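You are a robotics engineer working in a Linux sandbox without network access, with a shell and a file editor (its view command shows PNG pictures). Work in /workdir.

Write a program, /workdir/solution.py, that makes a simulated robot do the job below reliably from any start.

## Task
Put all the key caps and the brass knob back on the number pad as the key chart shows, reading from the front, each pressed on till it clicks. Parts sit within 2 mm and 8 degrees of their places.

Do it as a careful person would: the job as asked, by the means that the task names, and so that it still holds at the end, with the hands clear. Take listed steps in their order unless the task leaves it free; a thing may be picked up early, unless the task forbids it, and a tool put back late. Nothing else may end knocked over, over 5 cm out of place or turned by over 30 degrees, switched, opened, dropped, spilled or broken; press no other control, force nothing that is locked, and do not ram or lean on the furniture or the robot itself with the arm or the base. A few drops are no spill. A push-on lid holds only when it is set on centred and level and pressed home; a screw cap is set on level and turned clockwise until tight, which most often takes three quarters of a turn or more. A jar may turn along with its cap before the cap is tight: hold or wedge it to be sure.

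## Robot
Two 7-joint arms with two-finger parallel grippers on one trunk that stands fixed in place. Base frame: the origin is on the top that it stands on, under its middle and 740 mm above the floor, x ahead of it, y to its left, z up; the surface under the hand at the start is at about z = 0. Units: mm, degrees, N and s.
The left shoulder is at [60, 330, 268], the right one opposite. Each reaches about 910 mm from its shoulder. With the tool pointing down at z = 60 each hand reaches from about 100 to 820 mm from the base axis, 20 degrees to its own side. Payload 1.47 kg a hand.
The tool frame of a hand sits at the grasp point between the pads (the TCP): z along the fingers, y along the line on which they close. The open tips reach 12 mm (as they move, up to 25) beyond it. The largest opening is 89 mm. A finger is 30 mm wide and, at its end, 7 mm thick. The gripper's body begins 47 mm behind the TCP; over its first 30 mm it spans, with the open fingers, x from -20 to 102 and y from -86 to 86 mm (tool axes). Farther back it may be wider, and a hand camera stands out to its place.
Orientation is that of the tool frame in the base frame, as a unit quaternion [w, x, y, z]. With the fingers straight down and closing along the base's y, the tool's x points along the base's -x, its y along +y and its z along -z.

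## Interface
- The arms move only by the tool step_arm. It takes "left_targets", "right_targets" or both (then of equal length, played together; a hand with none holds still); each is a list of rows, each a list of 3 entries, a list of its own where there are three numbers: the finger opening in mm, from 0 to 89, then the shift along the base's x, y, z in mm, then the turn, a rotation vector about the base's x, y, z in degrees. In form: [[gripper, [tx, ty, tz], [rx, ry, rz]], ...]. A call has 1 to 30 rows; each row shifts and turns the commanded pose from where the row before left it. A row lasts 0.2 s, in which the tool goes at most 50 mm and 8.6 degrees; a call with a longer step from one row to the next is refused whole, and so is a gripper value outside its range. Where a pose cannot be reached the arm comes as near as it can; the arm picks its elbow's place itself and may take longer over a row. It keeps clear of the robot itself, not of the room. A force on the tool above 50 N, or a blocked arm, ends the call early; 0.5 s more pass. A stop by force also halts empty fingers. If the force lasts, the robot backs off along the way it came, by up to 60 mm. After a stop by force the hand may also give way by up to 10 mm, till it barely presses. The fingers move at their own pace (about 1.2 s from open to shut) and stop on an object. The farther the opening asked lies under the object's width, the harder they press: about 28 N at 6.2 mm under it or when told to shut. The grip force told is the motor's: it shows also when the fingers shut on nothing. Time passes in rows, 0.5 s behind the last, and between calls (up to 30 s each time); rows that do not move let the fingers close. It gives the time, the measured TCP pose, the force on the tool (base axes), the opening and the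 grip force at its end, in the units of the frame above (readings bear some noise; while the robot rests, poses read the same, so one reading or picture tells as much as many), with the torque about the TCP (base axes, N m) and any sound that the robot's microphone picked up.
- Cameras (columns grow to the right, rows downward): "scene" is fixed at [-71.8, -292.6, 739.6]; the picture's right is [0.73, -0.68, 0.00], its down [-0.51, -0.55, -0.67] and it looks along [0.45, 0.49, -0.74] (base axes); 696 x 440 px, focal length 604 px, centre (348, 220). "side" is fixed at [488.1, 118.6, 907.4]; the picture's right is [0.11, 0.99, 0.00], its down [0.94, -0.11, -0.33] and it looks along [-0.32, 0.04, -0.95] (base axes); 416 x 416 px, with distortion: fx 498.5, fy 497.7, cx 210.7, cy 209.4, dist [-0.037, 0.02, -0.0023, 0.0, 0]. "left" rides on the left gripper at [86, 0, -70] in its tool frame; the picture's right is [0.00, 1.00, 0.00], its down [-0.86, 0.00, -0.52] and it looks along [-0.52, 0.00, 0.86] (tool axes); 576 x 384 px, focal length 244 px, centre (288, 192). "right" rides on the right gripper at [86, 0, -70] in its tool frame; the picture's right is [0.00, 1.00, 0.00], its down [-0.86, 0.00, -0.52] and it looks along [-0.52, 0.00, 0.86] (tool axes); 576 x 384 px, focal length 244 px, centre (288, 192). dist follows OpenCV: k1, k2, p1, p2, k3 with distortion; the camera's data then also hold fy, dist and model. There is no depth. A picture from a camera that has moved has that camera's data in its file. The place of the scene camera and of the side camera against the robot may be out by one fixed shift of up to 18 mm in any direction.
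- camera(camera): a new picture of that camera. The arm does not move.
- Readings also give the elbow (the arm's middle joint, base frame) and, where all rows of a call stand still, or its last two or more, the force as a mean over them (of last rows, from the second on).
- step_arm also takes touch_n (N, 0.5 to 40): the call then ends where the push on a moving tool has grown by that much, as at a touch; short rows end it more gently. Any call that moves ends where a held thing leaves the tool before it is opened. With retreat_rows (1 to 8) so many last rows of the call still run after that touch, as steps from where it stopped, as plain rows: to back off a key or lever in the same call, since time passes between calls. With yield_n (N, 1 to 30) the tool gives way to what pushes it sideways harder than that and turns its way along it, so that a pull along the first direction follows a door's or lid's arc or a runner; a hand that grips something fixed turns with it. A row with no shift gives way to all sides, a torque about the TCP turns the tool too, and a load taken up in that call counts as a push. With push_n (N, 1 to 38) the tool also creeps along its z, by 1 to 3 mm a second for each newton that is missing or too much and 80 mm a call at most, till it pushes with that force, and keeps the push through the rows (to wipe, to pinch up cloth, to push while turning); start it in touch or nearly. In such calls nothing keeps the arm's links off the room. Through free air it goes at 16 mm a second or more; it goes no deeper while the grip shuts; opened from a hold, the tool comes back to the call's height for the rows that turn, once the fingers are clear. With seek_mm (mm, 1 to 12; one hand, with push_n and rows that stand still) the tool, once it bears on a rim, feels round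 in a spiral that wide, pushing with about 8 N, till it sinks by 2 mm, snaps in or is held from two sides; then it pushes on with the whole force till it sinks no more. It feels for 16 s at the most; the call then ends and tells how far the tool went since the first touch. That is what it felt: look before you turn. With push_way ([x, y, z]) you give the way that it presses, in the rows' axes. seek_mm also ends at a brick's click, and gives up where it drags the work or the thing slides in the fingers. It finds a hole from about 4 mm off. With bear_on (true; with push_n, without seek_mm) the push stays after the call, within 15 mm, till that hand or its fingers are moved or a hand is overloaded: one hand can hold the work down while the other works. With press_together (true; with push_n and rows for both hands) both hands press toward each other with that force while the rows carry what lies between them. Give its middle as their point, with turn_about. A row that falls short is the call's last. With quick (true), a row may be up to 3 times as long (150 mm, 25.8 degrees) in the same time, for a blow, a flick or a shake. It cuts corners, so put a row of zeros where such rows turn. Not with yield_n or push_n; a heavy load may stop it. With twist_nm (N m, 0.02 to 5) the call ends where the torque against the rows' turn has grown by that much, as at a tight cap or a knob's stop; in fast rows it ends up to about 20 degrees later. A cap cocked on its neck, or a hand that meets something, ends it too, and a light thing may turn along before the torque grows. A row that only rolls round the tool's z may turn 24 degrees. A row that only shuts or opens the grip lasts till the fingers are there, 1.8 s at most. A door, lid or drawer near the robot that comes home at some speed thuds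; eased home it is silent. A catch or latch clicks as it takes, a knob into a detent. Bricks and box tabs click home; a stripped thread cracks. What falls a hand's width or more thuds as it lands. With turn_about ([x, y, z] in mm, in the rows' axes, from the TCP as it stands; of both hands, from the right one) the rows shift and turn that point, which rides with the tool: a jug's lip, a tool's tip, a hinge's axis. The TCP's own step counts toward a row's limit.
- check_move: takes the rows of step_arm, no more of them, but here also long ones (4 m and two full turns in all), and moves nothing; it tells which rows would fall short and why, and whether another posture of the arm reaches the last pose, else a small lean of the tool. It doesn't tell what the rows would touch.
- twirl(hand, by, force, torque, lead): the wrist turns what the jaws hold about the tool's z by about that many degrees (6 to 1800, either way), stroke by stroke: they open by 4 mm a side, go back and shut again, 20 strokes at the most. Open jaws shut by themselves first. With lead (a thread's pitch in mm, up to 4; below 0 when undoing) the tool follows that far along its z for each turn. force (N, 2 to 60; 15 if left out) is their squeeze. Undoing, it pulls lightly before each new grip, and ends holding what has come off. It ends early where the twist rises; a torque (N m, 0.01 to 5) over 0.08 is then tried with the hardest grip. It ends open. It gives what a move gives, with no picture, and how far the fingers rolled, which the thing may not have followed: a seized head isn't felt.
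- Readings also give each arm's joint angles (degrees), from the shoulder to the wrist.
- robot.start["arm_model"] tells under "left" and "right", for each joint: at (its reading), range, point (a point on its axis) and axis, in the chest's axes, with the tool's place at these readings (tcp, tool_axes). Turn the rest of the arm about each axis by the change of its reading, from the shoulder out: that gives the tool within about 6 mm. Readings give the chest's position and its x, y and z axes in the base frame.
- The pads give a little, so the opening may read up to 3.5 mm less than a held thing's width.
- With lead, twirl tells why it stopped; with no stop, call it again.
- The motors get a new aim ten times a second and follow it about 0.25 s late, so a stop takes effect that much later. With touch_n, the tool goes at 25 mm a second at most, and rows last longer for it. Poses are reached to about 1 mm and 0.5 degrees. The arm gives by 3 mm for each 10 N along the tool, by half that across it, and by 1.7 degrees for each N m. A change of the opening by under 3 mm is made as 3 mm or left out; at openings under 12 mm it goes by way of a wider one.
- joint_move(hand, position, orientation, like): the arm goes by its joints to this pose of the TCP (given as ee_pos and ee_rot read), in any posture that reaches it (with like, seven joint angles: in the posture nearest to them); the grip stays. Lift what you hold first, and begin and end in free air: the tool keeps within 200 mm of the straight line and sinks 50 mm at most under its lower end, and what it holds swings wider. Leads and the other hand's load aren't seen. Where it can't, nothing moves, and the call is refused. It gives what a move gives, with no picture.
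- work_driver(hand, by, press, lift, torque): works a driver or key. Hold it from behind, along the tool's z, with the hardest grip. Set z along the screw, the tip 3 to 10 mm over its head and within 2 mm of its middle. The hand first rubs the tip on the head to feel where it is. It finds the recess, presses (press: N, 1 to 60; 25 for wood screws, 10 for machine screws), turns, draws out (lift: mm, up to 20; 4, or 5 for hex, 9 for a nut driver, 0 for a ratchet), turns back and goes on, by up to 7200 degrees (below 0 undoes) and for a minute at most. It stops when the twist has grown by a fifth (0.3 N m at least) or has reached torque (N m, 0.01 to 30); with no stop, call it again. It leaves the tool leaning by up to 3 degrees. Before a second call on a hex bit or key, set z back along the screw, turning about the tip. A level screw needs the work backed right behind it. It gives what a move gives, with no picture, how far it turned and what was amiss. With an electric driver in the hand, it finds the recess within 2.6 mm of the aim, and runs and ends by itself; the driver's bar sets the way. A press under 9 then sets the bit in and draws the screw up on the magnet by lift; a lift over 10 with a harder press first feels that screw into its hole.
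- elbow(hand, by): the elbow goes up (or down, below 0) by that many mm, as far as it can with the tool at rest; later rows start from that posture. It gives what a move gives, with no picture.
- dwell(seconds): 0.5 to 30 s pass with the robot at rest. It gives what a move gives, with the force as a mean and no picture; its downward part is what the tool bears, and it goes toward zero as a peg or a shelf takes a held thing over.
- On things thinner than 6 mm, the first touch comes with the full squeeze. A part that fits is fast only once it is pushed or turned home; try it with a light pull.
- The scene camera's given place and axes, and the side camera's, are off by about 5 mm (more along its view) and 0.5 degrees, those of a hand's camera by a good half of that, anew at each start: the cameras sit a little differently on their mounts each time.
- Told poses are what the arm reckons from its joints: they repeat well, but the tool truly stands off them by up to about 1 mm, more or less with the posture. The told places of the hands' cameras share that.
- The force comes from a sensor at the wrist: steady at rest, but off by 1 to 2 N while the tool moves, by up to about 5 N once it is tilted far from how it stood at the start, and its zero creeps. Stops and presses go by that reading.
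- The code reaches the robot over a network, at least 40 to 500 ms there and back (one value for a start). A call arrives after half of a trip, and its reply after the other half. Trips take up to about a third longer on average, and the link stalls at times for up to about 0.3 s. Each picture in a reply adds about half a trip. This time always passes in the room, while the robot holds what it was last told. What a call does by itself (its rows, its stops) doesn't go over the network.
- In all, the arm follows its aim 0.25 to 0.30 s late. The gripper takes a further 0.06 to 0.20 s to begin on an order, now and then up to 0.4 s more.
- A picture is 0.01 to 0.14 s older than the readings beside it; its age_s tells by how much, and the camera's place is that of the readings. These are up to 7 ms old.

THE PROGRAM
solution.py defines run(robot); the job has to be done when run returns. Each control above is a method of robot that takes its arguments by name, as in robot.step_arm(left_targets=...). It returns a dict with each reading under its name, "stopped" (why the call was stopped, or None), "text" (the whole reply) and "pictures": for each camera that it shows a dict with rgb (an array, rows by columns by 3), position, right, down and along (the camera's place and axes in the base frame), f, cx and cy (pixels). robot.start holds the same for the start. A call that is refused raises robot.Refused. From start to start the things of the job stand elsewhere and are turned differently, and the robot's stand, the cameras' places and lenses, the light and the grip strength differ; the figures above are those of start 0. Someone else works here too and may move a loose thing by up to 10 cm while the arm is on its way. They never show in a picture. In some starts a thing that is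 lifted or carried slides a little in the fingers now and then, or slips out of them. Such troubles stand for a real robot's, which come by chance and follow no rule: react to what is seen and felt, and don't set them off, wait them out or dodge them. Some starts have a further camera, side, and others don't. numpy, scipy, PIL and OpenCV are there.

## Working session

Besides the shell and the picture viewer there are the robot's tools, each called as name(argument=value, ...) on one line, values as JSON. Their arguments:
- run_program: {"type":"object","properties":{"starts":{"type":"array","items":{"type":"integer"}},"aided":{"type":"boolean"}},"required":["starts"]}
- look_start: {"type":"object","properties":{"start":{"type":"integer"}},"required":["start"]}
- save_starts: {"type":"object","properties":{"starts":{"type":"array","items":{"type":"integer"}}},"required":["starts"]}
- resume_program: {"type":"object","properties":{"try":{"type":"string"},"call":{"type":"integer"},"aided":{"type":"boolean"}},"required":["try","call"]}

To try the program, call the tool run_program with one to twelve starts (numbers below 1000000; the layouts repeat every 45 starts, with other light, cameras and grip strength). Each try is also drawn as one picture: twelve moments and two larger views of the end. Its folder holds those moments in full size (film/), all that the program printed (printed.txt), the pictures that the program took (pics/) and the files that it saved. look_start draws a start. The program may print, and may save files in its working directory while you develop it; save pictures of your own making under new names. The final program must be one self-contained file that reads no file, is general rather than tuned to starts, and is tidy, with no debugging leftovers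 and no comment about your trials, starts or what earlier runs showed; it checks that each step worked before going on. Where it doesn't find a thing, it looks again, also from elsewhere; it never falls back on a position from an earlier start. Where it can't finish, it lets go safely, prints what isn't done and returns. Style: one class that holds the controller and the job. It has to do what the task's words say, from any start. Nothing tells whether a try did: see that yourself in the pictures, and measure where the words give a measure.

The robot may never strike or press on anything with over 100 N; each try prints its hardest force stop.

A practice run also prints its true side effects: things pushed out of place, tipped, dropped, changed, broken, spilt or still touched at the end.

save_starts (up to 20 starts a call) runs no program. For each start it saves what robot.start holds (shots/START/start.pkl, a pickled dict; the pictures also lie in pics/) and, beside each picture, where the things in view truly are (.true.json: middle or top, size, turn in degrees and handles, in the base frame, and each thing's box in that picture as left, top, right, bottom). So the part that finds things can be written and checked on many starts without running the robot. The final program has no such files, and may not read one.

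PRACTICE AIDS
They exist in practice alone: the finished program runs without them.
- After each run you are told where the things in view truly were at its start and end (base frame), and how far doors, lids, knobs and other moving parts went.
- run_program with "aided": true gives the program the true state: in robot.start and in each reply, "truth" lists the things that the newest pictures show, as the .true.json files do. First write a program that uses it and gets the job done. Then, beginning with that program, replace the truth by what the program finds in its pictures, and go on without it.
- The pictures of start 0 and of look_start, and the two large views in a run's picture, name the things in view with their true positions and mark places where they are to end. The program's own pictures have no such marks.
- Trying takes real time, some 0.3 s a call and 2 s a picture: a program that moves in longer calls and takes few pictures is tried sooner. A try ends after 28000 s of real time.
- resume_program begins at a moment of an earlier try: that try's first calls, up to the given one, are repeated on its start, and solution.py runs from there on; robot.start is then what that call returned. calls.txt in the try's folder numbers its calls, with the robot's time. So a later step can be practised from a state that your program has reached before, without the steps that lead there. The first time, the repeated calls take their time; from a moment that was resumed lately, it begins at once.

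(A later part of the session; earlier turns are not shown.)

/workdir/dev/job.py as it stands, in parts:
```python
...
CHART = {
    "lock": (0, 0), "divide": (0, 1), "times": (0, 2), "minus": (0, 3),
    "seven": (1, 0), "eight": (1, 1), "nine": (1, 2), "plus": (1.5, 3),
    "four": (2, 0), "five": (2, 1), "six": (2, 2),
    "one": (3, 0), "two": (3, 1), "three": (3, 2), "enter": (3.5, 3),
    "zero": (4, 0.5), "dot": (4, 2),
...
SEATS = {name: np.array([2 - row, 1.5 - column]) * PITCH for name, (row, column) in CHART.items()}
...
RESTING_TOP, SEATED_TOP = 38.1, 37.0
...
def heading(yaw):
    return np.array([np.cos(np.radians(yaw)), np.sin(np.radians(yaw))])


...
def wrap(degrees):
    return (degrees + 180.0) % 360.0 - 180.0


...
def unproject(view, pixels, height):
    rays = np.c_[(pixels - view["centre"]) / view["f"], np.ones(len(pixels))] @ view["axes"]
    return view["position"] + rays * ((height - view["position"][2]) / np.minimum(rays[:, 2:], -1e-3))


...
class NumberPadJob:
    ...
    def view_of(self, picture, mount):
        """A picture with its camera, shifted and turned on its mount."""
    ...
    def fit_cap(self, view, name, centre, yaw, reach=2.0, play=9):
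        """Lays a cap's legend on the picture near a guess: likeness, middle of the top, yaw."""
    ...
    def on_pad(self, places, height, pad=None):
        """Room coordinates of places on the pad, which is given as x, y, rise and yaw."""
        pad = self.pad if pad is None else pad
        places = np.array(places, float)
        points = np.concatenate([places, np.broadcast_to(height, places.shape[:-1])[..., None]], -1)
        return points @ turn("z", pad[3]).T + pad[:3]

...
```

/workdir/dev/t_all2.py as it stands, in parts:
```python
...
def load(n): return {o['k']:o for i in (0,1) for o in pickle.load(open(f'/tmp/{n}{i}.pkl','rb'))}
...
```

run_program(starts=[1024,1025,1026,1027,1028,1029,1030,1031,1032,1033,1034,1035])

```text
start 1024: the program ran to its end; ended at 1154 s after 735 calls; force stops 0; side effects: none; picture: runs/039_start1024/film.png
truly, at the start (base frame, mm): brass knob middle [250.0, -7.0, 12.0], turned 107.0 degrees; lock key cap middle [329.0, 403.0, 10.0], turned -110.0 degrees; divide key cap middle [332.0, 45.0, 10.0], turned -96.0 degrees; times key cap middle [386.0, 346.0, 10.0], turned -100.0 degrees; minus key cap middle [398.0, 45.0, 10.0], turned -85.0 degrees; seven key cap middle [332.0, -1.0, 10.0], turned -180.0 degrees; eight key cap middle [398.0, -1.0, 10.0], turned 0.0 degrees; nine key cap middle [375.0, 397.0, 10.0], turned -17.0 degrees; plus key cap middle [264.0, 415.0, 10.0], turned -100.0 degrees; four key cap middle [256.0, 369.0, 10.0], turned -94.0 degrees; five key cap middle [266.0, 45.0, 10.0], turned -80.0 degrees; six key cap middle [321.0, 358.0, 10.0], turned -88.0 degrees; one key cap middle [332.0, 91.0, 10.0], turned -82.0 degrees; two key cap middle [361.0, 307.0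, 10.0], turned 15.0 degrees; three key cap middle [378.0, 91.0, 10.0], turned 113.0 degrees; enter key cap middle [266.0, 91.0, 10.0], turned -90.0 degrees
truly, at the end (base frame, mm): brass knob middle [387.0, 166.0, 30.0], turned 168.0 degrees; lock key cap middle [360.0, 223.0, 31.0], turned -90.0 degrees; divide key cap middle [360.0, 204.0, 31.0], turned -90.0 degrees; times key cap middle [360.0, 185.0, 31.0], turned -89.0 degrees; minus key cap middle [360.0, 166.0, 31.0], turned -89.0 degrees; seven key cap middle [341.0, 223.0, 31.0], turned -90.0 degrees; eight key cap middle [341.0, 204.0, 31.0], turned -90.0 degrees; nine key cap middle [341.0, 185.0, 31.0], turned -90.0 degrees; plus key cap middle [332.0, 166.0, 31.0], turned -91.0 degrees; four key cap middle [322.0, 223.0, 31.0], turned -90.0 degrees; five key cap middle [322.0, 204.0, 31.0], turned -88.0 degrees; six key cap middle [322.0, 185.0, 31.0], turned -89.0 degrees; one key cap middle [303.0, 223.0, 31.0], turned -89.0 degrees; two key cap middle [303.0, 204.0, 31.0], turned -90.0 degrees; three key cap middle [303.0, 185.0, 31.0], turned -90.0 degrees; enter key cap middle [293.0, 166.0, 31.0], turned -90.0 degrees
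All the key caps and the knob are on the pad, and each has clicked.

start 1025: the program ran to its end; ended at 1754 s after 1113 calls; force stops 0; side effects: none; picture: runs/039_start1025/film.png
truly, at the start (base frame, mm): brass knob middle [262.0, 4.0, 12.0], turned 88.0 degrees; lock key cap middle [242.0, 404.0, 10.0], turned -85.0 degrees; divide key cap middle [329.0, 48.0, 10.0], turned -98.0 degrees; times key cap middle [319.0, 389.0, 10.0], turned -96.0 degrees; minus key cap middle [405.0, 57.0, 10.0], turned -20.0 degrees; seven key cap middle [328.0, 2.0, 10.0], turned 178.0 degrees; eight key cap middle [394.0, 0.0, 10.0], turned -2.0 degrees; nine key cap middle [306.0, 422.0, 10.0], turned 15.0 degrees; plus key cap middle [178.0, 387.0, 10.0], turned -75.0 degrees; four key cap middle [190.0, 343.0, 10.0], turned -69.0 degrees; five key cap middle [263.0, 50.0, 10.0], turned -82.0 degrees; six key cap middle [254.0, 360.0, 10.0], turned -63.0 degrees; one key cap middle [331.0, 94.0, 10.0], turned -84.0 degrees; two key cap middle [350.0, 320.0, 10.0], turned -123.0 degrees; three key cap middle [397.0, 92.0, 10.0], turned -104.0 degrees; enter key cap middle [265.0, 96.0, 10.0], turned -92.0 degrees
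truly, at the end (base frame, mm): brass knob middle [387.0, 164.0, 30.0], turned -64.0 degrees; lock key cap middle [362.0, 222.0, 31.0], turned -93.0 degrees; divide key cap middle [362.0, 203.0, 31.0], turned -92.0 degrees; times key cap middle [361.0, 184.0, 31.0], turned -92.0 degrees; minus key cap middle [360.0, 165.0, 31.0], turned -91.0 degrees; seven key cap middle [343.0, 222.0, 31.0], turned -91.0 degrees; eight key cap middle [343.0, 203.0, 31.0], turned -92.0 degrees; nine key cap middle [342.0, 184.0, 31.0], turned -93.0 degrees; plus key cap middle [332.0, 166.0, 31.0], turned -92.0 degrees; four key cap middle [324.0, 223.0, 31.0], turned -92.0 degrees; five key cap middle [324.0, 204.0, 31.0], turned -92.0 degrees; six key cap middle [323.0, 185.0, 31.0], turned -92.0 degrees; one key cap middle [305.0, 224.0, 31.0], turned -92.0 degrees; two key cap middle [304.0, 205.0, 31.0], turned -88.0 degrees; three key cap middle [304.0, 186.0, 31.0], turned -95.0 degrees; enter key cap middle [294.0, 167.0, 31.0], turned -92.0 degrees
eight: stopped (left hand): the held thing left the tool; the commanded pose is now the measured one
All the key caps and the knob are on the pad, and each has clicked.

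start 1026: the program ran to its end; ended at 1070 s after 793 calls; force stops 0; side effects: none; picture: runs/039_start1026/film.png
truly, at the start (base frame, mm): brass knob middle [220.0, 73.0, 12.0], turned -117.0 degrees; lock key cap middle [234.0, 491.0, 10.0], turned -80.0 degrees; divide key cap middle [296.0, 133.0, 10.0], turned -90.0 degrees; times key cap middle [311.0, 470.0, 10.0], turned -70.0 degrees; minus key cap middle [361.0, 140.0, 10.0], turned -79.0 degrees; seven key cap middle [317.0, 80.0, 10.0], turned -4.0 degrees; eight key cap middle [366.0, 94.0, 10.0], turned 6.0 degrees; nine key cap middle [296.0, 513.0, 10.0], turned 20.0 degrees; plus key cap middle [172.0, 469.0, 10.0], turned -70.0 degrees; four key cap middle [187.0, 426.0, 10.0], turned -64.0 degrees; five key cap middle [230.0, 127.0, 10.0], turned -74.0 degrees; six key cap middle [249.0, 448.0, 10.0], turned -58.0 degrees; one key cap middle [291.0, 179.0, 10.0], turned -76.0 degrees; two key cap middle [327.0, 426.0, 10.0], turned -78.0 degrees; three key cap middle [357.0, 186.0, 10.0], turned -96.0 degrees; enter key cap middle [225.0, 172.0, 10.0], turned -84.0 degrees
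truly, at the end (base frame, mm): brass knob middle [344.0, 258.0, 30.0], turned -81.0 degrees; lock key cap middle [312.0, 312.0, 31.0], turned -84.0 degrees; divide key cap middle [313.0, 293.0, 31.0], turned -88.0 degrees; times key cap middle [315.0, 274.0, 31.0], turned -83.0 degrees; minus key cap middle [317.0, 255.0, 31.0], turned -84.0 degrees; seven key cap middle [293.0, 310.0, 31.0], turned -83.0 degrees; eight key cap middle [295.0, 291.0, 31.0], turned -84.0 degrees; nine key cap middle [296.0, 272.0, 31.0], turned -84.0 degrees; plus key cap middle [289.0, 253.0, 31.0], turned -84.0 degrees; four key cap middle [274.0, 308.0, 31.0], turned -84.0 degrees; five key cap middle [276.0, 290.0, 31.0], turned -83.0 degrees; six key cap middle [277.0, 271.0, 31.0], turned -88.0 degrees; one key cap middle [255.0, 307.0, 31.0], turned -84.0 degrees; two key cap middle [257.0, 288.0, 31.0], turned -84.0 degrees; three key cap middle [259.0, 269.0, 31.0], turned -84.0 degrees; enter key cap middle [251.0, 249.0, 31.0], turned -84.0 degrees
All the key caps and the knob are on the pad, and each has clicked.

start 1027: the program ran to its end; ended at 935 s after 723 calls; force stops 0; side effects: none; picture: runs/039_start1027/film.png
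truly, at the start (base frame, mm): brass knob middle [243.0, 168.0, 12.0], turned 92.0 degrees; lock key cap middle [256.0, 588.0, 10.0], turned -99.0 degrees; divide key cap middle [308.0, 216.0, 10.0], turned -94.0 degrees; times key cap middle [306.0, 538.0, 10.0], turned 81.0 degrees; minus key cap middle [374.0, 219.0, 10.0], turned -83.0 degrees; seven key cap middle [309.0, 170.0, 10.0], turned -178.0 degrees; eight key cap middle [374.0, 165.0, 10.0], turned 137.0 degrees; nine key cap middle [322.0, 603.0, 10.0], turned 138.0 degrees; plus key cap middle [190.0, 587.0, 10.0], turned -89.0 degrees; four key cap middle [190.0, 541.0, 10.0], turned -83.0 degrees; five key cap middle [242.0, 214.0, 10.0], turned -78.0 degrees; six key cap middle [256.0, 542.0, 10.0], turned -77.0 degrees; one key cap middle [306.0, 262.0, 10.0], turned -80.0 degrees; two key cap middle [323.0, 497.0, 10.0], turned -97.0 degrees; three key cap middle [372.0, 265.0, 10.0], turned -100.0 degrees; enter key cap middle [240.0, 260.0, 10.0], turned -88.0 degrees
truly, at the end (base frame, mm): brass knob middle [363.0, 337.0, 30.0], turned 124.0 degrees; lock key cap middle [334.0, 393.0, 31.0], turned -88.0 degrees; divide key cap middle [335.0, 374.0, 31.0], turned -88.0 degrees; times key cap middle [336.0, 355.0, 31.0], turned -88.0 degrees; minus key cap middle [336.0, 336.0, 31.0], turned -87.0 degrees; seven key cap middle [315.0, 392.0, 31.0], turned -87.0 degrees; eight key cap middle [316.0, 373.0, 31.0], turned -87.0 degrees; nine key cap middle [317.0, 354.0, 31.0], turned -88.0 degrees; plus key cap middle [308.0, 335.0, 31.0], turned -89.0 degrees; four key cap middle [296.0, 392.0, 31.0], turned -88.0 degrees; five key cap middle [297.0, 373.0, 31.0], turned -88.0 degrees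; six key cap middle [297.0, 354.0, 31.0], turned -87.0 degrees; one key cap middle [277.0, 391.0, 31.0], turned -88.0 degrees; two key cap middle [278.0, 372.0, 31.0], turned -89.0 degrees; three key cap middle [278.0, 353.0, 31.0], turned -88.0 degrees; enter key cap middle [270.0, 334.0, 31.0], turned -88.0 degrees
knob: it is no longer where it was seen
All the key caps and the knob are on the pad, and each has clicked.

start 1028: the program ran to its end; ended at 1513 s after 811 calls; force stops 0; side effects: none; picture: runs/039_start1028/film.png
truly, at the start (base frame, mm): brass knob middle [267.0, 73.0, 12.0], turned 97.0 degrees; lock key cap middle [272.0, 478.0, 10.0], turned -99.0 degrees; divide key cap middle [327.0, 127.0, 10.0], turned -89.0 degrees; times key cap middle [339.0, 433.0, 10.0], turned -89.0 degrees; minus key cap middle [393.0, 135.0, 10.0], turned -78.0 degrees; seven key cap middle [344.0, 91.0, 10.0], turned -159.0 degrees; eight key cap middle [398.0, 90.0, 10.0], turned 7.0 degrees; nine key cap middle [338.0, 479.0, 10.0], turned 1.0 degrees; plus key cap middle [206.0, 477.0, 10.0], turned -89.0 degrees; four key cap middle [207.0, 431.0, 10.0], turned -83.0 degrees; five key cap middle [262.0, 119.0, 10.0], turned -73.0 degrees; six key cap middle [280.0, 426.0, 10.0], turned -1.0 degrees; one key cap middle [322.0, 173.0, 10.0], turned -75.0 degrees; two key cap middle [353.0, 380.0, 10.0], turned 56.0 degrees; three key cap middle [390.0, 170.0, 10.0], turned 5.0 degrees; enter key cap middle [256.0, 165.0, 10.0], turned -83.0 degrees
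truly, at the end (base frame, mm): brass knob middle [363.0, 249.0, 30.0], turned -168.0 degrees; lock key cap middle [331.0, 303.0, 31.0], turned -85.0 degrees; divide key cap middle [333.0, 284.0, 31.0], turned -86.0 degrees; times key cap middle [334.0, 265.0, 31.0], turned -85.0 degrees; minus key cap middle [336.0, 246.0, 31.0], turned -87.0 degrees; seven key cap middle [312.0, 302.0, 31.0], turned -85.0 degrees; eight key cap middle [314.0, 283.0, 31.0], turned -85.0 degrees; nine key cap middle [315.0, 264.0, 31.0], turned -85.0 degrees; plus key cap middle [308.0, 244.0, 31.0], turned -86.0 degrees; four key cap middle [293.0, 300.0, 31.0], turned -85.0 degrees; five key cap middle [295.0, 281.0, 31.0], turned -87.0 degrees; six key cap middle [296.0, 262.0, 31.0], turned -85.0 degrees; one key cap middle [274.0, 298.0, 31.0], turned -85.0 degrees; two key cap middle [276.0, 279.0, 31.0], turned -84.0 degrees; three key cap middle [278.0, 260.0, 31.0], turned -85.0 degrees; enter key cap middle [270.0, 241.0, 31.0], turned -85.0 degrees
knob: it is no longer where it was seen
knob: it is no longer where it was seen
All the key caps and the knob are on the pad, and each has clicked.

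start 1029: the program ran to its end; ended at 1174 s after 846 calls; force stops 0; side effects: none; picture: runs/039_start1029/film.png
truly, at the start (base frame, mm): brass knob middle [256.0, 76.0, 12.0], turned 61.0 degrees; lock key cap middle [287.0, 517.0, 10.0], turned -110.0 degrees; divide key cap middle [316.0, 141.0, 10.0], turned -92.0 degrees; times key cap middle [363.0, 465.0, 10.0], turned -49.0 degrees; minus key cap middle [382.0, 145.0, 10.0], turned -81.0 degrees; seven key cap middle [319.0, 95.0, 10.0], turned -176.0 degrees; eight key cap middle [385.0, 99.0, 10.0], turned 4.0 degrees; nine key cap middle [352.0, 505.0, 10.0], turned -10.0 degrees; plus key cap middle [222.0, 529.0, 10.0], turned -100.0 degrees; four key cap middle [229.0, 486.0, 10.0], turned 91.0 degrees; five key cap middle [261.0, 129.0, 10.0], turned -128.0 degrees; six key cap middle [299.0, 477.0, 10.0], turned 98.0 degrees; one key cap middle [313.0, 187.0, 10.0], turned -78.0 degrees; two key cap middle [335.0, 415.0, 10.0], turned -108.0 degrees; three key cap middle [379.0, 191.0, 10.0], turned -98.0 degrees; enter key cap middle [248.0, 183.0, 10.0], turned -86.0 degrees
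truly, at the end (base frame, mm): brass knob middle [343.0, 263.0, 30.0], turned 98.0 degrees; lock key cap middle [309.0, 317.0, 31.0], turned -83.0 degrees; divide key cap middle [311.0, 298.0, 31.0], turned -82.0 degrees; times key cap middle [313.0, 279.0, 31.0], turned -83.0 degrees; minus key cap middle [316.0, 260.0, 31.0], turned -82.0 degrees; seven key cap middle [290.0, 314.0, 31.0], turned -83.0 degrees; eight key cap middle [292.0, 296.0, 31.0], turned -86.0 degrees; nine key cap middle [295.0, 277.0, 31.0], turned -83.0 degrees; plus key cap middle [287.0, 257.0, 31.0], turned -83.0 degrees; four key cap middle [271.0, 312.0, 31.0], turned -83.0 degrees; five key cap middle [273.0, 293.0, 31.0], turned -85.0 degrees; six key cap middle [276.0, 274.0, 31.0], turned -83.0 degrees; one key cap middle [252.0, 310.0, 31.0], turned -84.0 degrees; two key cap middle [254.0, 291.0, 31.0], turned -87.0 degrees; three key cap middle [257.0, 272.0, 31.0], turned -82.0 degrees; enter key cap middle [249.0, 252.0, 31.0], turned -83.0 degrees
five: it does not lie as it was seen
All the key caps and the knob are on the pad, and each has clicked.

start 1030: the program ran to its end; ended at 1488 s after 914 calls; force stops 0; side effects: none; picture: runs/039_start1030/film.png
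truly, at the start (base frame, mm): brass knob middle [235.0, -5.0, 12.0], turned 88.0 degrees; lock key cap middle [306.0, 424.0, 10.0], turned 136.0 degrees; divide key cap middle [303.0, 38.0, 10.0], turned -98.0 degrees; times key cap middle [351.0, 381.0, 10.0], turned 164.0 degrees; minus key cap middle [369.0, 35.0, 10.0], turned -87.0 degrees; seven key cap middle [301.0, -8.0, 10.0], turned 178.0 degrees; eight key cap middle [367.0, -11.0, 10.0], turned -2.0 degrees; nine key cap middle [358.0, 433.0, 10.0], turned 7.0 degrees; plus key cap middle [227.0, 418.0, 10.0], turned -83.0 degrees; four key cap middle [235.0, 385.0, 10.0], turned -63.0 degrees; five key cap middle [231.0, 28.0, 10.0], turned 10.0 degrees; six key cap middle [298.0, 380.0, 10.0], turned -71.0 degrees; one key cap middle [305.0, 84.0, 10.0], turned -84.0 degrees; two key cap middle [360.0, 345.0, 10.0], turned 118.0 degrees; three key cap middle [371.0, 81.0, 10.0], turned -104.0 degrees; enter key cap middle [239.0, 87.0, 10.0], turned -92.0 degrees
truly, at the end (base frame, mm): brass knob middle [361.0, 154.0, 30.0], turned 144.0 degrees; lock key cap middle [337.0, 212.0, 31.0], turned -92.0 degrees; divide key cap middle [336.0, 193.0, 31.0], turned -92.0 degrees; times key cap middle [335.0, 174.0, 31.0], turned -92.0 degrees; minus key cap middle [334.0, 155.0, 31.0], turned -94.0 degrees; seven key cap middle [318.0, 213.0, 31.0], turned -93.0 degrees; eight key cap middle [317.0, 194.0, 31.0], turned -93.0 degrees; nine key cap middle [316.0, 175.0, 31.0], turned -92.0 degrees; plus key cap middle [306.0, 156.0, 31.0], turned -95.0 degrees; four key cap middle [299.0, 214.0, 31.0], turned -92.0 degrees; five key cap middle [298.0, 195.0, 31.0], turned -92.0 degrees; six key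 cap middle [297.0, 176.0, 31.0], turned -95.0 degrees; one key cap middle [280.0, 214.0, 31.0], turned -93.0 degrees; two key cap middle [279.0, 195.0, 31.0], turned -93.0 degrees; three key cap middle [278.0, 176.0, 31.0], turned -92.0 degrees; enter key cap middle [268.0, 158.0, 31.0], turned -93.0 degrees
five: something stands in the way
All the key caps and the knob are on the pad, and each has clicked.

start 1031: the program ran to its end; ended at 900 s after 711 calls; force stops 0; side effects: none; picture: runs/039_start1031/film.png
truly, at the start (base frame, mm): brass knob middle [239.0, 62.0, 12.0], turned 88.0 degrees; lock key cap middle [255.0, 460.0, 10.0], turned -93.0 degrees; divide key cap middle [307.0, 106.0, 10.0], turned -98.0 degrees; times key cap middle [326.0, 422.0, 10.0], turned -83.0 degrees; minus key cap middle [373.0, 104.0, 10.0], turned -87.0 degrees; seven key cap middle [305.0, 60.0, 10.0], turned 178.0 degrees; eight key cap middle [371.0, 58.0, 10.0], turned -2.0 degrees; nine key cap middle [320.0, 468.0, 10.0], turned 7.0 degrees; plus key cap middle [189.0, 452.0, 10.0], turned -83.0 degrees; four key cap middle [195.0, 406.0, 10.0], turned -77.0 degrees; five key cap middle [241.0, 108.0, 10.0], turned -82.0 degrees; six key cap middle [260.0, 414.0, 10.0], turned -71.0 degrees; one key cap middle [308.0, 152.0, 10.0], turned -84.0 degrees; two key cap middle [331.0, 376.0, 10.0], turned -91.0 degrees; three key cap middle [374.0, 150.0, 10.0], turned -104.0 degrees; enter key cap middle [242.0, 154.0, 10.0], turned -92.0 degrees
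truly, at the end (base frame, mm): brass knob middle [363.0, 223.0, 30.0], turned 116.0 degrees; lock key cap middle [338.0, 281.0, 31.0], turned -91.0 degrees; divide key cap middle [337.0, 262.0, 31.0], turned -91.0 degrees; times key cap middle [337.0, 243.0, 31.0], turned -91.0 degrees; minus key cap middle [336.0, 223.0, 31.0], turned -91.0 degrees; seven key cap middle [319.0, 281.0, 31.0], turned -91.0 degrees; eight key cap middle [318.0, 262.0, 31.0], turned -93.0 degrees; nine key cap middle [318.0, 243.0, 31.0], turned -92.0 degrees; plus key cap middle [308.0, 224.0, 31.0], turned -90.0 degrees; four key cap middle [300.0, 282.0, 31.0], turned -92.0 degrees; five key cap middle [299.0, 263.0, 31.0], turned -92.0 degrees; six key cap middle [299.0, 244.0, 31.0], turned -92.0 degrees; one key cap middle [281.0, 282.0, 31.0], turned -92.0 degrees; two key cap middle [280.0, 263.0, 31.0], turned -92.0 degrees; three key cap middle [280.0, 244.0, 31.0], turned -91.0 degrees; enter key cap middle [270.0, 225.0, 31.0], turned -94.0 degrees
All the key caps and the knob are on the pad, and each has clicked.

start 1032: the program ran to its end; ended at 963 s after 718 calls; force stops 0; side effects: none; picture: runs/039_start1032/film.png
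truly, at the start (base frame, mm): brass knob middle [260.0, 78.0, 12.0], turned 92.0 degrees; lock key cap middle [237.0, 486.0, 10.0], turned -78.0 degrees; divide key cap middle [324.0, 127.0, 10.0], turned -94.0 degrees; times key cap middle [316.0, 468.0, 10.0], turned -68.0 degrees; minus key cap middle [390.0, 130.0, 10.0], turned -83.0 degrees; seven key cap middle [326.0, 81.0, 10.0], turned -178.0 degrees; eight key cap middle [392.0, 84.0, 10.0], turned 2.0 degrees; nine key cap middle [298.0, 511.0, 10.0], turned 22.0 degrees; plus key cap middle [176.0, 461.0, 10.0], turned -68.0 degrees; four key cap middle [193.0, 419.0, 10.0], turned -62.0 degrees; five key cap middle [245.0, 118.0, 10.0], turned 16.0 degrees; six key cap middle [255.0, 444.0, 10.0], turned -56.0 degrees; one key cap middle [316.0, 162.0, 10.0], turned 82.0 degrees; two key cap middle [333.0, 426.0, 10.0], turned -76.0 degrees; three key cap middle [388.0, 176.0, 10.0], turned -100.0 degrees; enter key cap middle [256.0, 170.0, 10.0], turned -88.0 degrees
truly, at the end (base frame, mm): brass knob middle [373.0, 247.0, 30.0], turned 125.0 degrees; lock key cap middle [343.0, 303.0, 31.0], turned -87.0 degrees; divide key cap middle [344.0, 284.0, 31.0], turned -87.0 degrees; times key cap middle [345.0, 265.0, 31.0], turned -89.0 degrees; minus key cap middle [346.0, 246.0, 31.0], turned -88.0 degrees; seven key cap middle [324.0, 302.0, 31.0], turned -87.0 degrees; eight key cap middle [325.0, 283.0, 31.0], turned -87.0 degrees; nine key cap middle [326.0, 264.0, 31.0], turned -88.0 degrees; plus key cap middle [317.0, 245.0, 31.0], turned -89.0 degrees; four key cap middle [305.0, 302.0, 32.0], turned -87.0 degrees; five key cap middle [306.0, 283.0, 31.0], turned -86.0 degrees;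 six key cap middle [307.0, 264.0, 31.0], turned -87.0 degrees; one key cap middle [286.0, 301.0, 31.0], turned -89.0 degrees; two key cap middle [287.0, 282.0, 31.0], turned -88.0 degrees; three key cap middle [288.0, 263.0, 31.0], turned -86.0 degrees; enter key cap middle [279.0, 243.0, 31.0], turned -87.0 degrees
All the key caps and the knob are on the pad, and each has clicked.

start 1033: the program ran to its end; ended at 1409 s after 804 calls; force stops 0; side effects: none; picture: runs/039_start1033/film.png
truly, at the start (base frame, mm): brass knob middle [203.0, 54.0, 12.0], turned -40.0 degrees; lock key cap middle [334.0, 476.0, 10.0], turned -124.0 degrees; divide key cap middle [285.0, 95.0, 10.0], turned -102.0 degrees; times key cap middle [376.0, 408.0, 10.0], turned -114.0 degrees; minus key cap middle [351.0, 88.0, 10.0], turned -91.0 degrees; seven key cap middle [280.0, 49.0, 10.0], turned 174.0 degrees; eight key cap middle [346.0, 43.0, 10.0], turned -6.0 degrees; nine key cap middle [394.0, 450.0, 10.0], turned -24.0 degrees; plus key cap middle [274.0, 503.0, 10.0], turned -114.0 degrees; four key cap middle [255.0, 461.0, 10.0], turned -108.0 degrees; five key cap middle [219.0, 102.0, 10.0], turned -86.0 degrees; six key cap middle [315.0, 434.0, 10.0], turned -102.0 degrees; one key cap middle [289.0, 141.0, 10.0], turned -88.0 degrees; two key cap middle [357.0, 365.0, 10.0], turned -122.0 degrees; three key cap middle [355.0, 134.0, 10.0], turned -108.0 degrees; enter key cap middle [224.0, 147.0, 10.0], turned -96.0 degrees
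truly, at the end (base frame, mm): brass knob middle [350.0, 207.0, 30.0], turned 14.0 degrees; lock key cap middle [328.0, 267.0, 31.0], turned -96.0 degrees; divide key cap middle [327.0, 248.0, 31.0], turned -96.0 degrees; times key cap middle [325.0, 229.0, 31.0], turned -96.0 degrees; minus key cap middle [323.0, 210.0, 31.0], turned -96.0 degrees; seven key cap middle [309.0, 269.0, 31.0], turned -96.0 degrees; eight key cap middle [308.0, 250.0, 31.0], turned -95.0 degrees; nine key cap middle [306.0, 231.0, 31.0], turned -95.0 degrees; plus key cap middle [294.0, 213.0, 31.0], turned -95.0 degrees; four key cap middle [290.0, 271.0, 31.0], turned -96.0 degrees; five key cap middle [289.0, 252.0, 31.0], turned -96.0 degrees; six key cap middle [287.0, 233.0, 31.0], turned -97.0 degrees; one key cap middle [272.0, 272.0, 31.0], turned -98.0 degrees; two key cap middle [270.0, 253.0, 31.0], turned -97.0 degrees; three key cap middle [268.0, 234.0, 31.0], turned -96.0 degrees; enter key cap middle [257.0, 216.0, 31.0], turned -95.0 degrees
All the key caps and the knob are on the pad, and each has clicked.

start 1034: the program ran to its end; ended at 968 s after 683 calls; force stops 0; side effects: none; picture: runs/039_start1034/film.png
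truly, at the start (base frame, mm): brass knob middle [225.0, 257.0, 12.0], turned 92.0 degrees; lock key cap middle [172.0, 641.0, 10.0], turned 13.0 degrees; divide key cap middle [289.0, 306.0, 10.0], turned -94.0 degrees; times key cap middle [258.0, 601.0, 10.0], turned -86.0 degrees; minus key cap middle [355.0, 308.0, 10.0], turned -83.0 degrees; seven key cap middle [291.0, 260.0, 10.0], turned -178.0 degrees; eight key cap middle [357.0, 262.0, 10.0], turned 2.0 degrees; nine key cap middle [255.0, 647.0, 10.0], turned 4.0 degrees; plus key cap middle [123.0, 637.0, 10.0], turned -86.0 degrees; four key cap middle [122.0, 605.0, 10.0], turned -88.0 degrees; five key cap middle [223.0, 303.0, 10.0], turned -78.0 degrees; six key cap middle [192.0, 596.0, 10.0], turned -74.0 degrees; one key cap middle [287.0, 352.0, 10.0], turned -80.0 degrees; two key cap middle [261.0, 555.0, 10.0], turned -94.0 degrees; three key cap middle [353.0, 354.0, 10.0], turned -100.0 degrees; enter key cap middle [202.0, 359.0, 10.0], turned 85.0 degrees
truly, at the end (base frame, mm): brass knob middle [338.0, 427.0, 30.0], turned -176.0 degrees; lock key cap middle [308.0, 483.0, 31.0], turned -88.0 degrees; divide key cap middle [309.0, 464.0, 31.0], turned -88.0 degrees; times key cap middle [310.0, 445.0, 31.0], turned -88.0 degrees; minus key cap middle [311.0, 426.0, 31.0], turned -88.0 degrees; seven key cap middle [289.0, 482.0, 31.0], turned -88.0 degrees; eight key cap middle [290.0, 463.0, 31.0], turned -88.0 degrees; nine key cap middle [291.0, 444.0, 31.0], turned -87.0 degrees; plus key cap middle [282.0, 425.0, 31.0], turned -88.0 degrees; four key cap middle [270.0, 482.0, 31.0], turned -88.0 degrees; five key cap middle [271.0, 463.0, 31.0], turned -87.0 degrees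; six key cap middle [272.0, 443.0, 31.0], turned -88.0 degrees; one key cap middle [251.0, 481.0, 31.0], turned -92.0 degrees; two key cap middle [252.0, 462.0, 31.0], turned -88.0 degrees; three key cap middle [253.0, 443.0, 31.0], turned -88.0 degrees; enter key cap middle [244.0, 423.0, 31.0], turned -88.0 degrees
knob: it is no longer where it was seen
All the key caps and the knob are on the pad, and each has clicked.

start 1035: the program ran to its end; ended at 974 s after 713 calls; force stops 0; side effects: none; picture: runs/039_start1035/film.png
truly, at the start (base frame, mm): brass knob middle [242.0, -60.0, 12.0], turned 85.0 degrees; lock key cap middle [316.0, 332.0, 10.0], turned -98.0 degrees; divide key cap middle [312.0, -20.0, 10.0], turned -101.0 degrees; times key cap middle [384.0, 289.0, 10.0], turned -88.0 degrees; minus key cap middle [378.0, -26.0, 10.0], turned -90.0 degrees; seven key cap middle [291.0, -65.0, 10.0], turned 145.0 degrees; eight key cap middle [374.0, -72.0, 10.0], turned -5.0 degrees; nine key cap middle [382.0, 335.0, 10.0], turned 2.0 degrees; plus key cap middle [250.0, 330.0, 10.0], turned -88.0 degrees; four key cap middle [252.0, 284.0, 10.0], turned -82.0 degrees; five key cap middle [246.0, -15.0, 10.0], turned -85.0 degrees; six key cap middle [318.0, 286.0, 10.0], turned -76.0 degrees; one key cap middle [316.0, 25.0, 10.0], turned -87.0 degrees; two key cap middle [386.0, 243.0, 10.0], turned -96.0 degrees; three key cap middle [382.0, 20.0, 10.0], turned -107.0 degrees; enter key cap middle [250.0, 31.0, 10.0], turned -95.0 degrees
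truly, at the end (base frame, mm): brass knob middle [376.0, 93.0, 30.0], turned 170.0 degrees; lock key cap middle [354.0, 152.0, 31.0], turned -95.0 degrees; divide key cap middle [352.0, 133.0, 31.0], turned -95.0 degrees; times key cap middle [351.0, 114.0, 31.0], turned -95.0 degrees; minus key cap middle [349.0, 95.0, 31.0], turned -94.0 degrees; seven key cap middle [335.0, 154.0, 31.0], turned -95.0 degrees; eight key cap middle [333.0, 135.0, 31.0], turned -97.0 degrees; nine key cap middle [332.0, 116.0, 32.0], turned -100.0 degrees; plus key cap middle [321.0, 98.0, 31.0], turned -95.0 degrees; four key cap middle [316.0, 156.0, 31.0], turned -95.0 degrees; five key cap middle [315.0, 137.0, 32.0], turned -99.0 degrees; six key cap middle [313.0, 118.0, 31.0], turned -95.0 degrees; one key cap middle [297.0, 157.0, 31.0], turned -95.0 degrees; two key cap middle [295.0, 138.0, 31.0], turned -95.0 degrees; three key cap middle [294.0, 119.0, 31.0], turned -95.0 degrees; enter key cap middle [283.0, 101.0, 31.0], turned -96.0 degrees
plus: stopped (left hand): the held thing left the tool; the commanded pose is now the measured one
All the key caps and the knob are on the pad, and each has clicked.
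```

```bash
cd /workdir && cat dev/finals.py && python dev/finals.py 039; cat dev/pics.py; cat runs/039_start1025/printed.txt; ls runs/039_start1025/pics | wc -l;  ls runs/039_start1025
```

```text
import sys,glob,json,os,cv2,numpy as np
def num(f): return int(os.path.basename(f).split('_')[0])
T=[]
for d in sorted(glob.glob(f'/workdir/runs/{sys.argv[1]}*')):
    f=max(glob.glob(d+'/pics/*_left.png'),key=num); im=cv2.imread(f)[10:235,160:416].copy()
    im=cv2.resize(im,None,fx=1.2,fy=1.2,interpolation=cv2.INTER_CUBIC); cv2.putText(im,d.split('start')[1],(3,14),0,0.5,(0,255,255)); T.append(im)
while len(T)%4: T.append(T[0]*0)
cv2.imwrite('/tmp/a.png',np.vstack([np.hstack(T[i:i+4]) for i in range(0,len(T),4)]))
import sys,glob,cv2,numpy as np
d=glob.glob(f'/workdir/runs/{sys.argv[1]}*')[0]; x0,y0,x1,y1=map(int,sys.argv[3].split(',')); z=float(sys.argv[4]); n=int(sys.argv[5]); T=[]
for k in sys.argv[2].split(','):
    im=cv2.imread(f'{d}/pics/{int(k):03d}_left.png')[y0:y1,x0:x1]; im=cv2.resize(im,None,fx=z,fy=z,interpolation=cv2.INTER_CUBIC); cv2.putText(im,k,(3,14),0,0.5,(0,255,255)); T.append(im)
while len(T)%n: T.append(T[0]*0)
cv2.imwrite('/tmp/a.png',np.vstack([np.hstack(T[i:i+n]) for i in range(0,len(T),n)]))
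eight: stopped (left hand): the held thing left the tool; the commanded pose is now the measured one
All the key caps and the knob are on the pad, and each has clicked.
346
calls.txt
film
film.png
pics
printed.txt
solution.py
```

View /tmp/a.png

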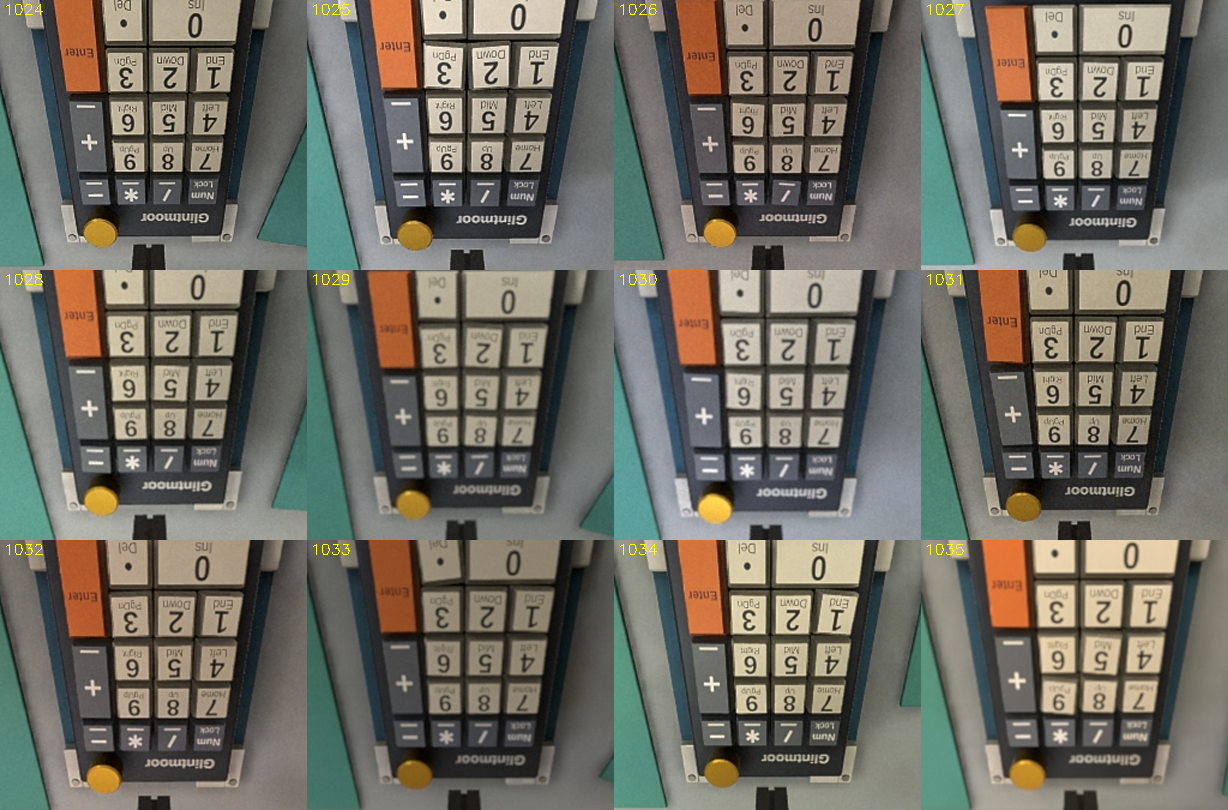

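```bash
cd /workdir && ls runs/039_start1033/pics | tail -4; cat $(ls runs/039_start1033/pics/*_left.json | sort | tail -1); echo; cat > dev/t_final.py <<'E'
import sys,glob,json,os,cv2,pickle,numpy as np
from job import *
def num(f): return int(os.path.basename(f).split('_')[0])
class F: start=pickle.load(open('/workdir/shots/0/start.pkl','rb'))
T=[]
for d in sorted(glob.glob(f'/workdir/runs/{sys.argv[1]}*')):
    f=max(glob.glob(d+'/pics/*_left.png'),key=num); p=json.load(open(f[:-4]+'.json')); p={k:np.array(v) if isinstance(v,list) else v for k,v in p.items()}
    p['rgb']=cv2.imread(f)[...,::-1]; j=NumberPadJob(F); v=j.view_of(p,np.zeros(6))
    c=unproject(v,np.array([[288.,125]]),SEATED_TOP)[0]; yaw=np.degrees(np.arctan2(p['right'][1],p['right'][0]))-90
    best=None
    for y in (yaw,yaw+180):
        for dx in (-12,-6,0,6,12):
            j.pad=np.r_[c[:2]+dx*heading(y),0,y]; s,pl,ya=j.fit_cap(v,'five',j.on_pad(SEATS['five'],SEATED_TOP),y-90,6)
            if best is None or s>best[0]: best=s,j.pad+np.r_[(pl-j.on_pad(SEATS['five'],SEATED_TOP))[:2],0,0]
    j.pad=best[1]; R={n:j.fit_cap(v,n,j.on_pad(SEATS[n],SEATED_TOP),j.pad[3]-90,3,play=12) for n in CHART}
    A=np.c_[np.array([SEATS[n] for n in CHART]),np.ones(17)]; B=np.array([R[n][1][:2] for n in CHART]); res=np.linalg.norm(B-A@np.linalg.lstsq(A,B,rcond=None)[0],axis=1)
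    sk=np.array([wrap(R[n][2]-j.pad[3]+90) for n in CHART]); sk-=np.median(sk); N=list(CHART)
    print(d[-4:],'worst off %.1f mm'%res.max(),'worst skew',N[np.abs(sk).argmax()],'%.1f'%sk[np.abs(sk).argmax()],'| zero %.1f mm %.1f deg, dot %.1f mm %.1f deg'%(res[-2],sk[-2],res[-1],sk[-1]),'scores %.2f %.2f'%(R['zero'][0],R['dot'][0]))
E
cd dev && python t_final.py 039; python t_final.py 035; head -c 600 ../runs/039_start1025/calls.txt
```

```text
860_left.json
860_left.png
866_left.json
866_left.png
{"position": [257.8, 246.5, 175.1], "right": [0.1039, 0.9946, -0.0037], "down": [0.8531, -0.0872, 0.5145], "along": [0.5114, -0.0565, -0.8574], "f": 244.0, "cx": 288.0, "cy": 192.0, "age_s": 0.045}
1024 worst off 0.3 mm worst skew five 1.5 | zero 0.1 mm -0.1 deg, dot 0.1 mm 0.1 deg scores 0.96 0.90
1025 worst off 0.4 mm worst skew three -3.6 | zero 0.1 mm -0.3 deg, dot 0.1 mm 0.1 deg scores 0.96 0.92
1026 worst off 0.4 mm worst skew divide -3.9 | zero 0.1 mm 0.5 deg, dot 0.1 mm -0.0 deg scores 0.96 0.93
1027 worst off 0.4 mm worst skew plus -1.3 | zero 0.1 mm -0.1 deg, dot 0.1 mm 0.0 deg scores 0.97 0.96
1028 worst off 0.4 mm worst skew minus -1.9 | zero 0.0 mm -0.1 deg, dot 0.1 mm 0.1 deg scores 0.97 0.97
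1029 worst off 0.3 mm worst skew two -3.2 | zero 0.0 mm -0.1 deg, dot 0.1 mm -0.8 deg scores 0.97 0.97
1030 worst off 0.4 mm worst skew plus -2.2 | zero 0.0 mm 0.7 deg, dot 0.1 mm -1.4 deg scores 0.97 0.97
1031 worst off 0.4 mm worst skew enter -2.8 | zero 0.1 mm -0.1 deg, dot 0.1 mm 0.0 deg scores 0.97 0.92
1032 worst off 0.4 mm worst skew times -1.8 | zero 0.1 mm 0.0 deg, dot 0.1 mm 0.1 deg scores 0.98 0.97
1033 worst off 0.4 mm worst skew dot 5.2 | zero 0.0 mm -0.1 deg, dot 0.1 mm 5.2 deg scores 0.99 0.95
1034 worst off 0.4 mm worst skew one -4.1 | zero 0.0 mm 0.0 deg, dot 0.1 mm -0.5 deg scores 0.98 0.95
1035 worst off 0.5 mm worst skew nine -4.9 | zero 0.1 mm 0.0 deg, dot 0.1 mm -0.2 deg scores 0.96 0.93
1000 worst off 0.4 mm worst skew enter 2.4 | zero 0.1 mm 0.2 deg, dot 0.1 mm 1.0 deg scores 0.92 0.96
1001 worst off 0.3 mm worst skew plus -2.6 | zero 0.1 mm -0.4 deg, dot 0.1 mm -0.4 deg scores 0.99 0.96
1002 worst off 0.4 mm worst skew enter 2.7 | zero 0.0 mm -2.6 deg, dot 0.1 mm -0.0 deg scores 0.98 0.96
1003 worst off 0.4 mm worst skew plus -1.5 | zero 0.0 mm -0.6 deg, dot 0.1 mm -0.9 deg scores 0.97 0.94
1004 worst off 0.4 mm worst skew five 2.9 | zero 0.0 mm 0.0 deg, dot 0.1 mm -2.5 deg scores 0.98 0.96
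1005 worst off 0.4 mm worst skew plus 2.4 | zero 0.1 mm -0.7 deg, dot 0.1 mm 0.1 deg scores 0.94 0.96
1006 worst off 0.4 mm worst skew plus -2.7 | zero 0.1 mm 0.0 deg, dot 0.1 mm -0.5 deg scores 0.99 0.97
1007 worst off 0.4 mm worst skew seven -3.1 | zero 0.1 mm -0.0 deg, dot 0.1 mm 0.0 deg scores 0.97 0.92
1008 worst off 0.4 mm worst skew dot -1.6 | zero 0.1 mm -0.1 deg, dot 0.2 mm -1.6 deg scores 0.94 0.90
1009 worst off 0.4 mm worst skew plus -3.4 | zero 0.0 mm -0.3 deg, dot 0.1 mm -0.5 deg scores 0.98 0.94
1010 worst off 0.4 mm worst skew lock -2.3 | zero 0.1 mm -0.1 deg, dot 0.1 mm 0.7 deg scores 0.96 0.98
1011 worst off 0.4 mm worst skew three 2.1 | zero 0.0 mm -0.2 deg, dot 0.1 mm -0.8 deg scores 0.96 0.96
1 4.2 s step_arm
2 5.7 s joint_move
3 6.8 s joint_move
4 8.0 s joint_move
5 10.5 s step_arm
6 10.6 s camera
7 12.3 s joint_move
8 13.7 s joint_move
9 15.1 s joint_move
10 16.5 s joint_move
11 17.9 s joint_move
12 19.3 s joint_move
13 20.7 s joint_move
14 20.9 s camera
15 22.2 s step_arm
16 22.4 s camera
17 24.2 s step_arm
18 27.0 s step_arm
19 28.1 s step_arm
20 29.8 s joint_move
21 31.3 s joint_move
22 32.7 s joint_move
23 32.9 s camera
24 34.2 s step_arm
25 34.4 s camera
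26 36.3 s step_arm
27 39.2 s step_arm
28 40.3 s step_arm
29 42.2 s joint_move
30 43.9 s joint_move
31 44.0 s camera
32 45.
```

```bash
cd /workdir && python - <<'E'
import glob,json,os
for r in ('1025','1030'):
    d=f'runs/039_start{r}'
    fs=sorted(glob.glob(d+'/pics/*_left.json'),key=lambda f:int(os.path.basename(f).split('_')[0]))
    print(r,' '.join(f"{os.path.basename(f).split('_')[0]}:{','.join(str(int(round(x/10))) for x in json.load(open(f))['position'])}" for f in fs))
E
grep -v -E "s (step_arm|joint_move|camera)$" runs/039_start1025/calls.txt | head
```

```text
1025 000:26,40,42 007:28,25,17 017:24,21,22 019:27,21,14 028:32,12,22 030:32,15,14 038:41,21,22 040:39,20,14 053:33,29,22 055:33,27,14 063:24,41,17 067:34,9,17 069:45,10,17 083:14,41,18 087:34,37,17 092:28,4,17 097:19,33,17 103:44,2,17 113:29,31,17 117:37,39,17 122:34,46,17 126:24,41,17 134:17,8,17 140:49,16,17 145:34,13,16 153:34,13,10 160:33,25,15 168:36,26,15 180:31,30,16 188:31,30,10 197:32,14,15 201:36,10,13 206:36,12,15 215:49,3,16 223:49,3,10 233:32,14,15 240:36,10,15 258:25,14,16 265:25,14,10 273:33,25,15 280:33,27,15 294:29,28,16 302:29,28,10 310:32,14,15 317:32,12,15 333:22,22,16 341:22,22,10 349:32,14,15 356:28,15,15 366:18,29,16 373:18,29,10 380:32,14,15 384:28,10,13 388:28,13,15 397:24,1,16 404:24,0,10 414:32,14,15 419:34,14,13 423:34,16,15 431:39,-9,16 439:39,-9,11 446:36,0,17 449:47,2,17 455:38,13,18 457:33,10,18 460:41,14,17 463:51,9,17 469:51,24,18 472:41,19,17 495:29,3,17 498:40,-1,18 504:38,13,17 506:33,13,17 530:29,2,17 533:37,-2,17 540:41,12,17 542:36,14,17 546:28,7,16 553:28,7,10 562:32,14,15 566:34,12,13 570:34,14,15 584:22,40,16 593:22,40,10 604:33,25,15 608:35,27,13 612:35,25,15 619:32,18,16 626:32,18,10 632:33,24,15 636:31,31,13 641:31,31,13 645:31,28,15 655:40,39,16 662:40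,39,10 671:33,25,15 675:31,29,13 679:31,27,15 686:42,18,16 693:42,18,10 699:33,24,15 703:31,27,13 708:31,25,15 718:27,14,17 721:35,12,18 726:35,27,17 728:30,27,17 736:30,8,17 738:34,5,17 742:44,11,17 746:38,20,17 752:27,2,17 754:31,0,17 758:40,6,17 763:30,15,18 770:33,-8,17 772:37,-10,17 776:46,-4,17 780:40,5,17 788:20,35,17 794:34,32,17 797:35,38,17 805:26,44,17 847:29,1,17 849:34,1,17 853:40,10,17 856:31,16,17 859:33,17,16 867:33,17,10 877:27,20,15 881:25,17,13 885:27,17,15 896:35,9,16 903:35,9,10 909:37,19,15 914:38,16,13 918:36,16,15 925:34,-4,16 932:34,-4,10 952:27,20,15 959:33,17,15 971:16,39,22 980:22,33,22 984:32,38,28 989:20,47,22 1027:27,3,17 1029:32,1,17 1033:40,8,17 1036:33,16,17 1040:41,8,16 1047:41,8,10 1053:33,25,15 1058:37,31,13 1062:37,28,15 1074:17,25,17 1083:21,22,17 1087:31,27,17 1095:15,41,17 1128:31,1,18 1130:36,1,18 1136:34,16,18 1138:29,15,17 1141:33,17,16 1149:33,17,10 1156:27,20,15 1161:24,23,13 1166:24,23,13 1171:24,23,13 1175:26,23,15 1181:29,20,17
1030 000:29,42,42 008:29,26,18 016:21,20,22 019:24,20,14 028:29,11,22 030:29,13,14 037:38,19,22 040:36,19,14 053:30,28,22 055:30,25,14 062:27,44,17 067:31,8,17 070:42,9,18 082:43,35,17 087:18,-5,17 093:37,36,16 103:37,36,10 117:30,24,15 125:34,27,15 134:32,12,16 142:32,12,10 150:30,24,15 155:34,28,13 159:34,25,15 170:43,36,16 178:43,36,10 189:30,24,15 194:34,26,13 198:34,24,15 206:36,12,16 213:36,12,10 221:30,24,15 229:34,22,15 237:31,4,16 251:17,-2,18 253:21,-5,17 257:31,1,17 260:25,10,18 267:25,-6,16 275:24,-6,10 295:25,19,15 302:24,20,15 317:25,25,16 325:25,25,10 332:29,13,15 339:26,14,15 349:22,33,16 356:22,32,10 364:29,13,15 368:25,9,13 372:26,12,15 383:30,8,16 390:30,8,11 399:25,19,15 404:23,22,13 408:26,22,15 416:28,-1,16 425:28,-1,10 434:30,24,15 438:32,28,13 442:32,26,15 450:30,17,16 457:30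,17,10 462:30,24,15 466:28,30,13 470:28,28,15 479:32,42,16 486:32,42,10 493:29,13,15 498:27,11,13 502:28,13,15 510:29,10,16 517:29,10,10 525:25,19,15 529:19,18,13 533:22,18,15 540:15,9,16 549:15,9,10 556:25,19,15 560:18,16,13 564:21,16,15 572:19,7,16 581:19,7,10 591:25,19,15 598:30,16,15 612:21,31,28 615:29,33,28 619:29,44,28 625:16,42,28 665:28,0,17 667:33,0,17 673:32,15,17 675:26,14,17 678:30,16,16 685:30,16,10 691:30,24,15 696:30,30,13 700:30,27,15 713:27,31,17 715:32,31,17 719:36,43,18 723:23,41,18 755:23,3,17 759:34,1,17 764:30,15,18 766:25,14,17 771:38,7,16 778:38,7,10 784:30,24,15 788:30,26,13 792:30,24,15 803:32,29,17 806:40,32,17 810:39,43,17 814:27,39,17 823:37,35,16 831:36,35,10 847:25,19,15 851:23,18,13 855:26,18,15 868:17,36,28 872:28,37,28 883:23,43,17 892:15,44,28 930:24,2,17 934:35,2,17 940:29,15,18 942:25,13,18 947:30,16,16 954:30,16,10 962:29,13,15 966:30,7,13 970:30,10,15 977:27,19,18
```

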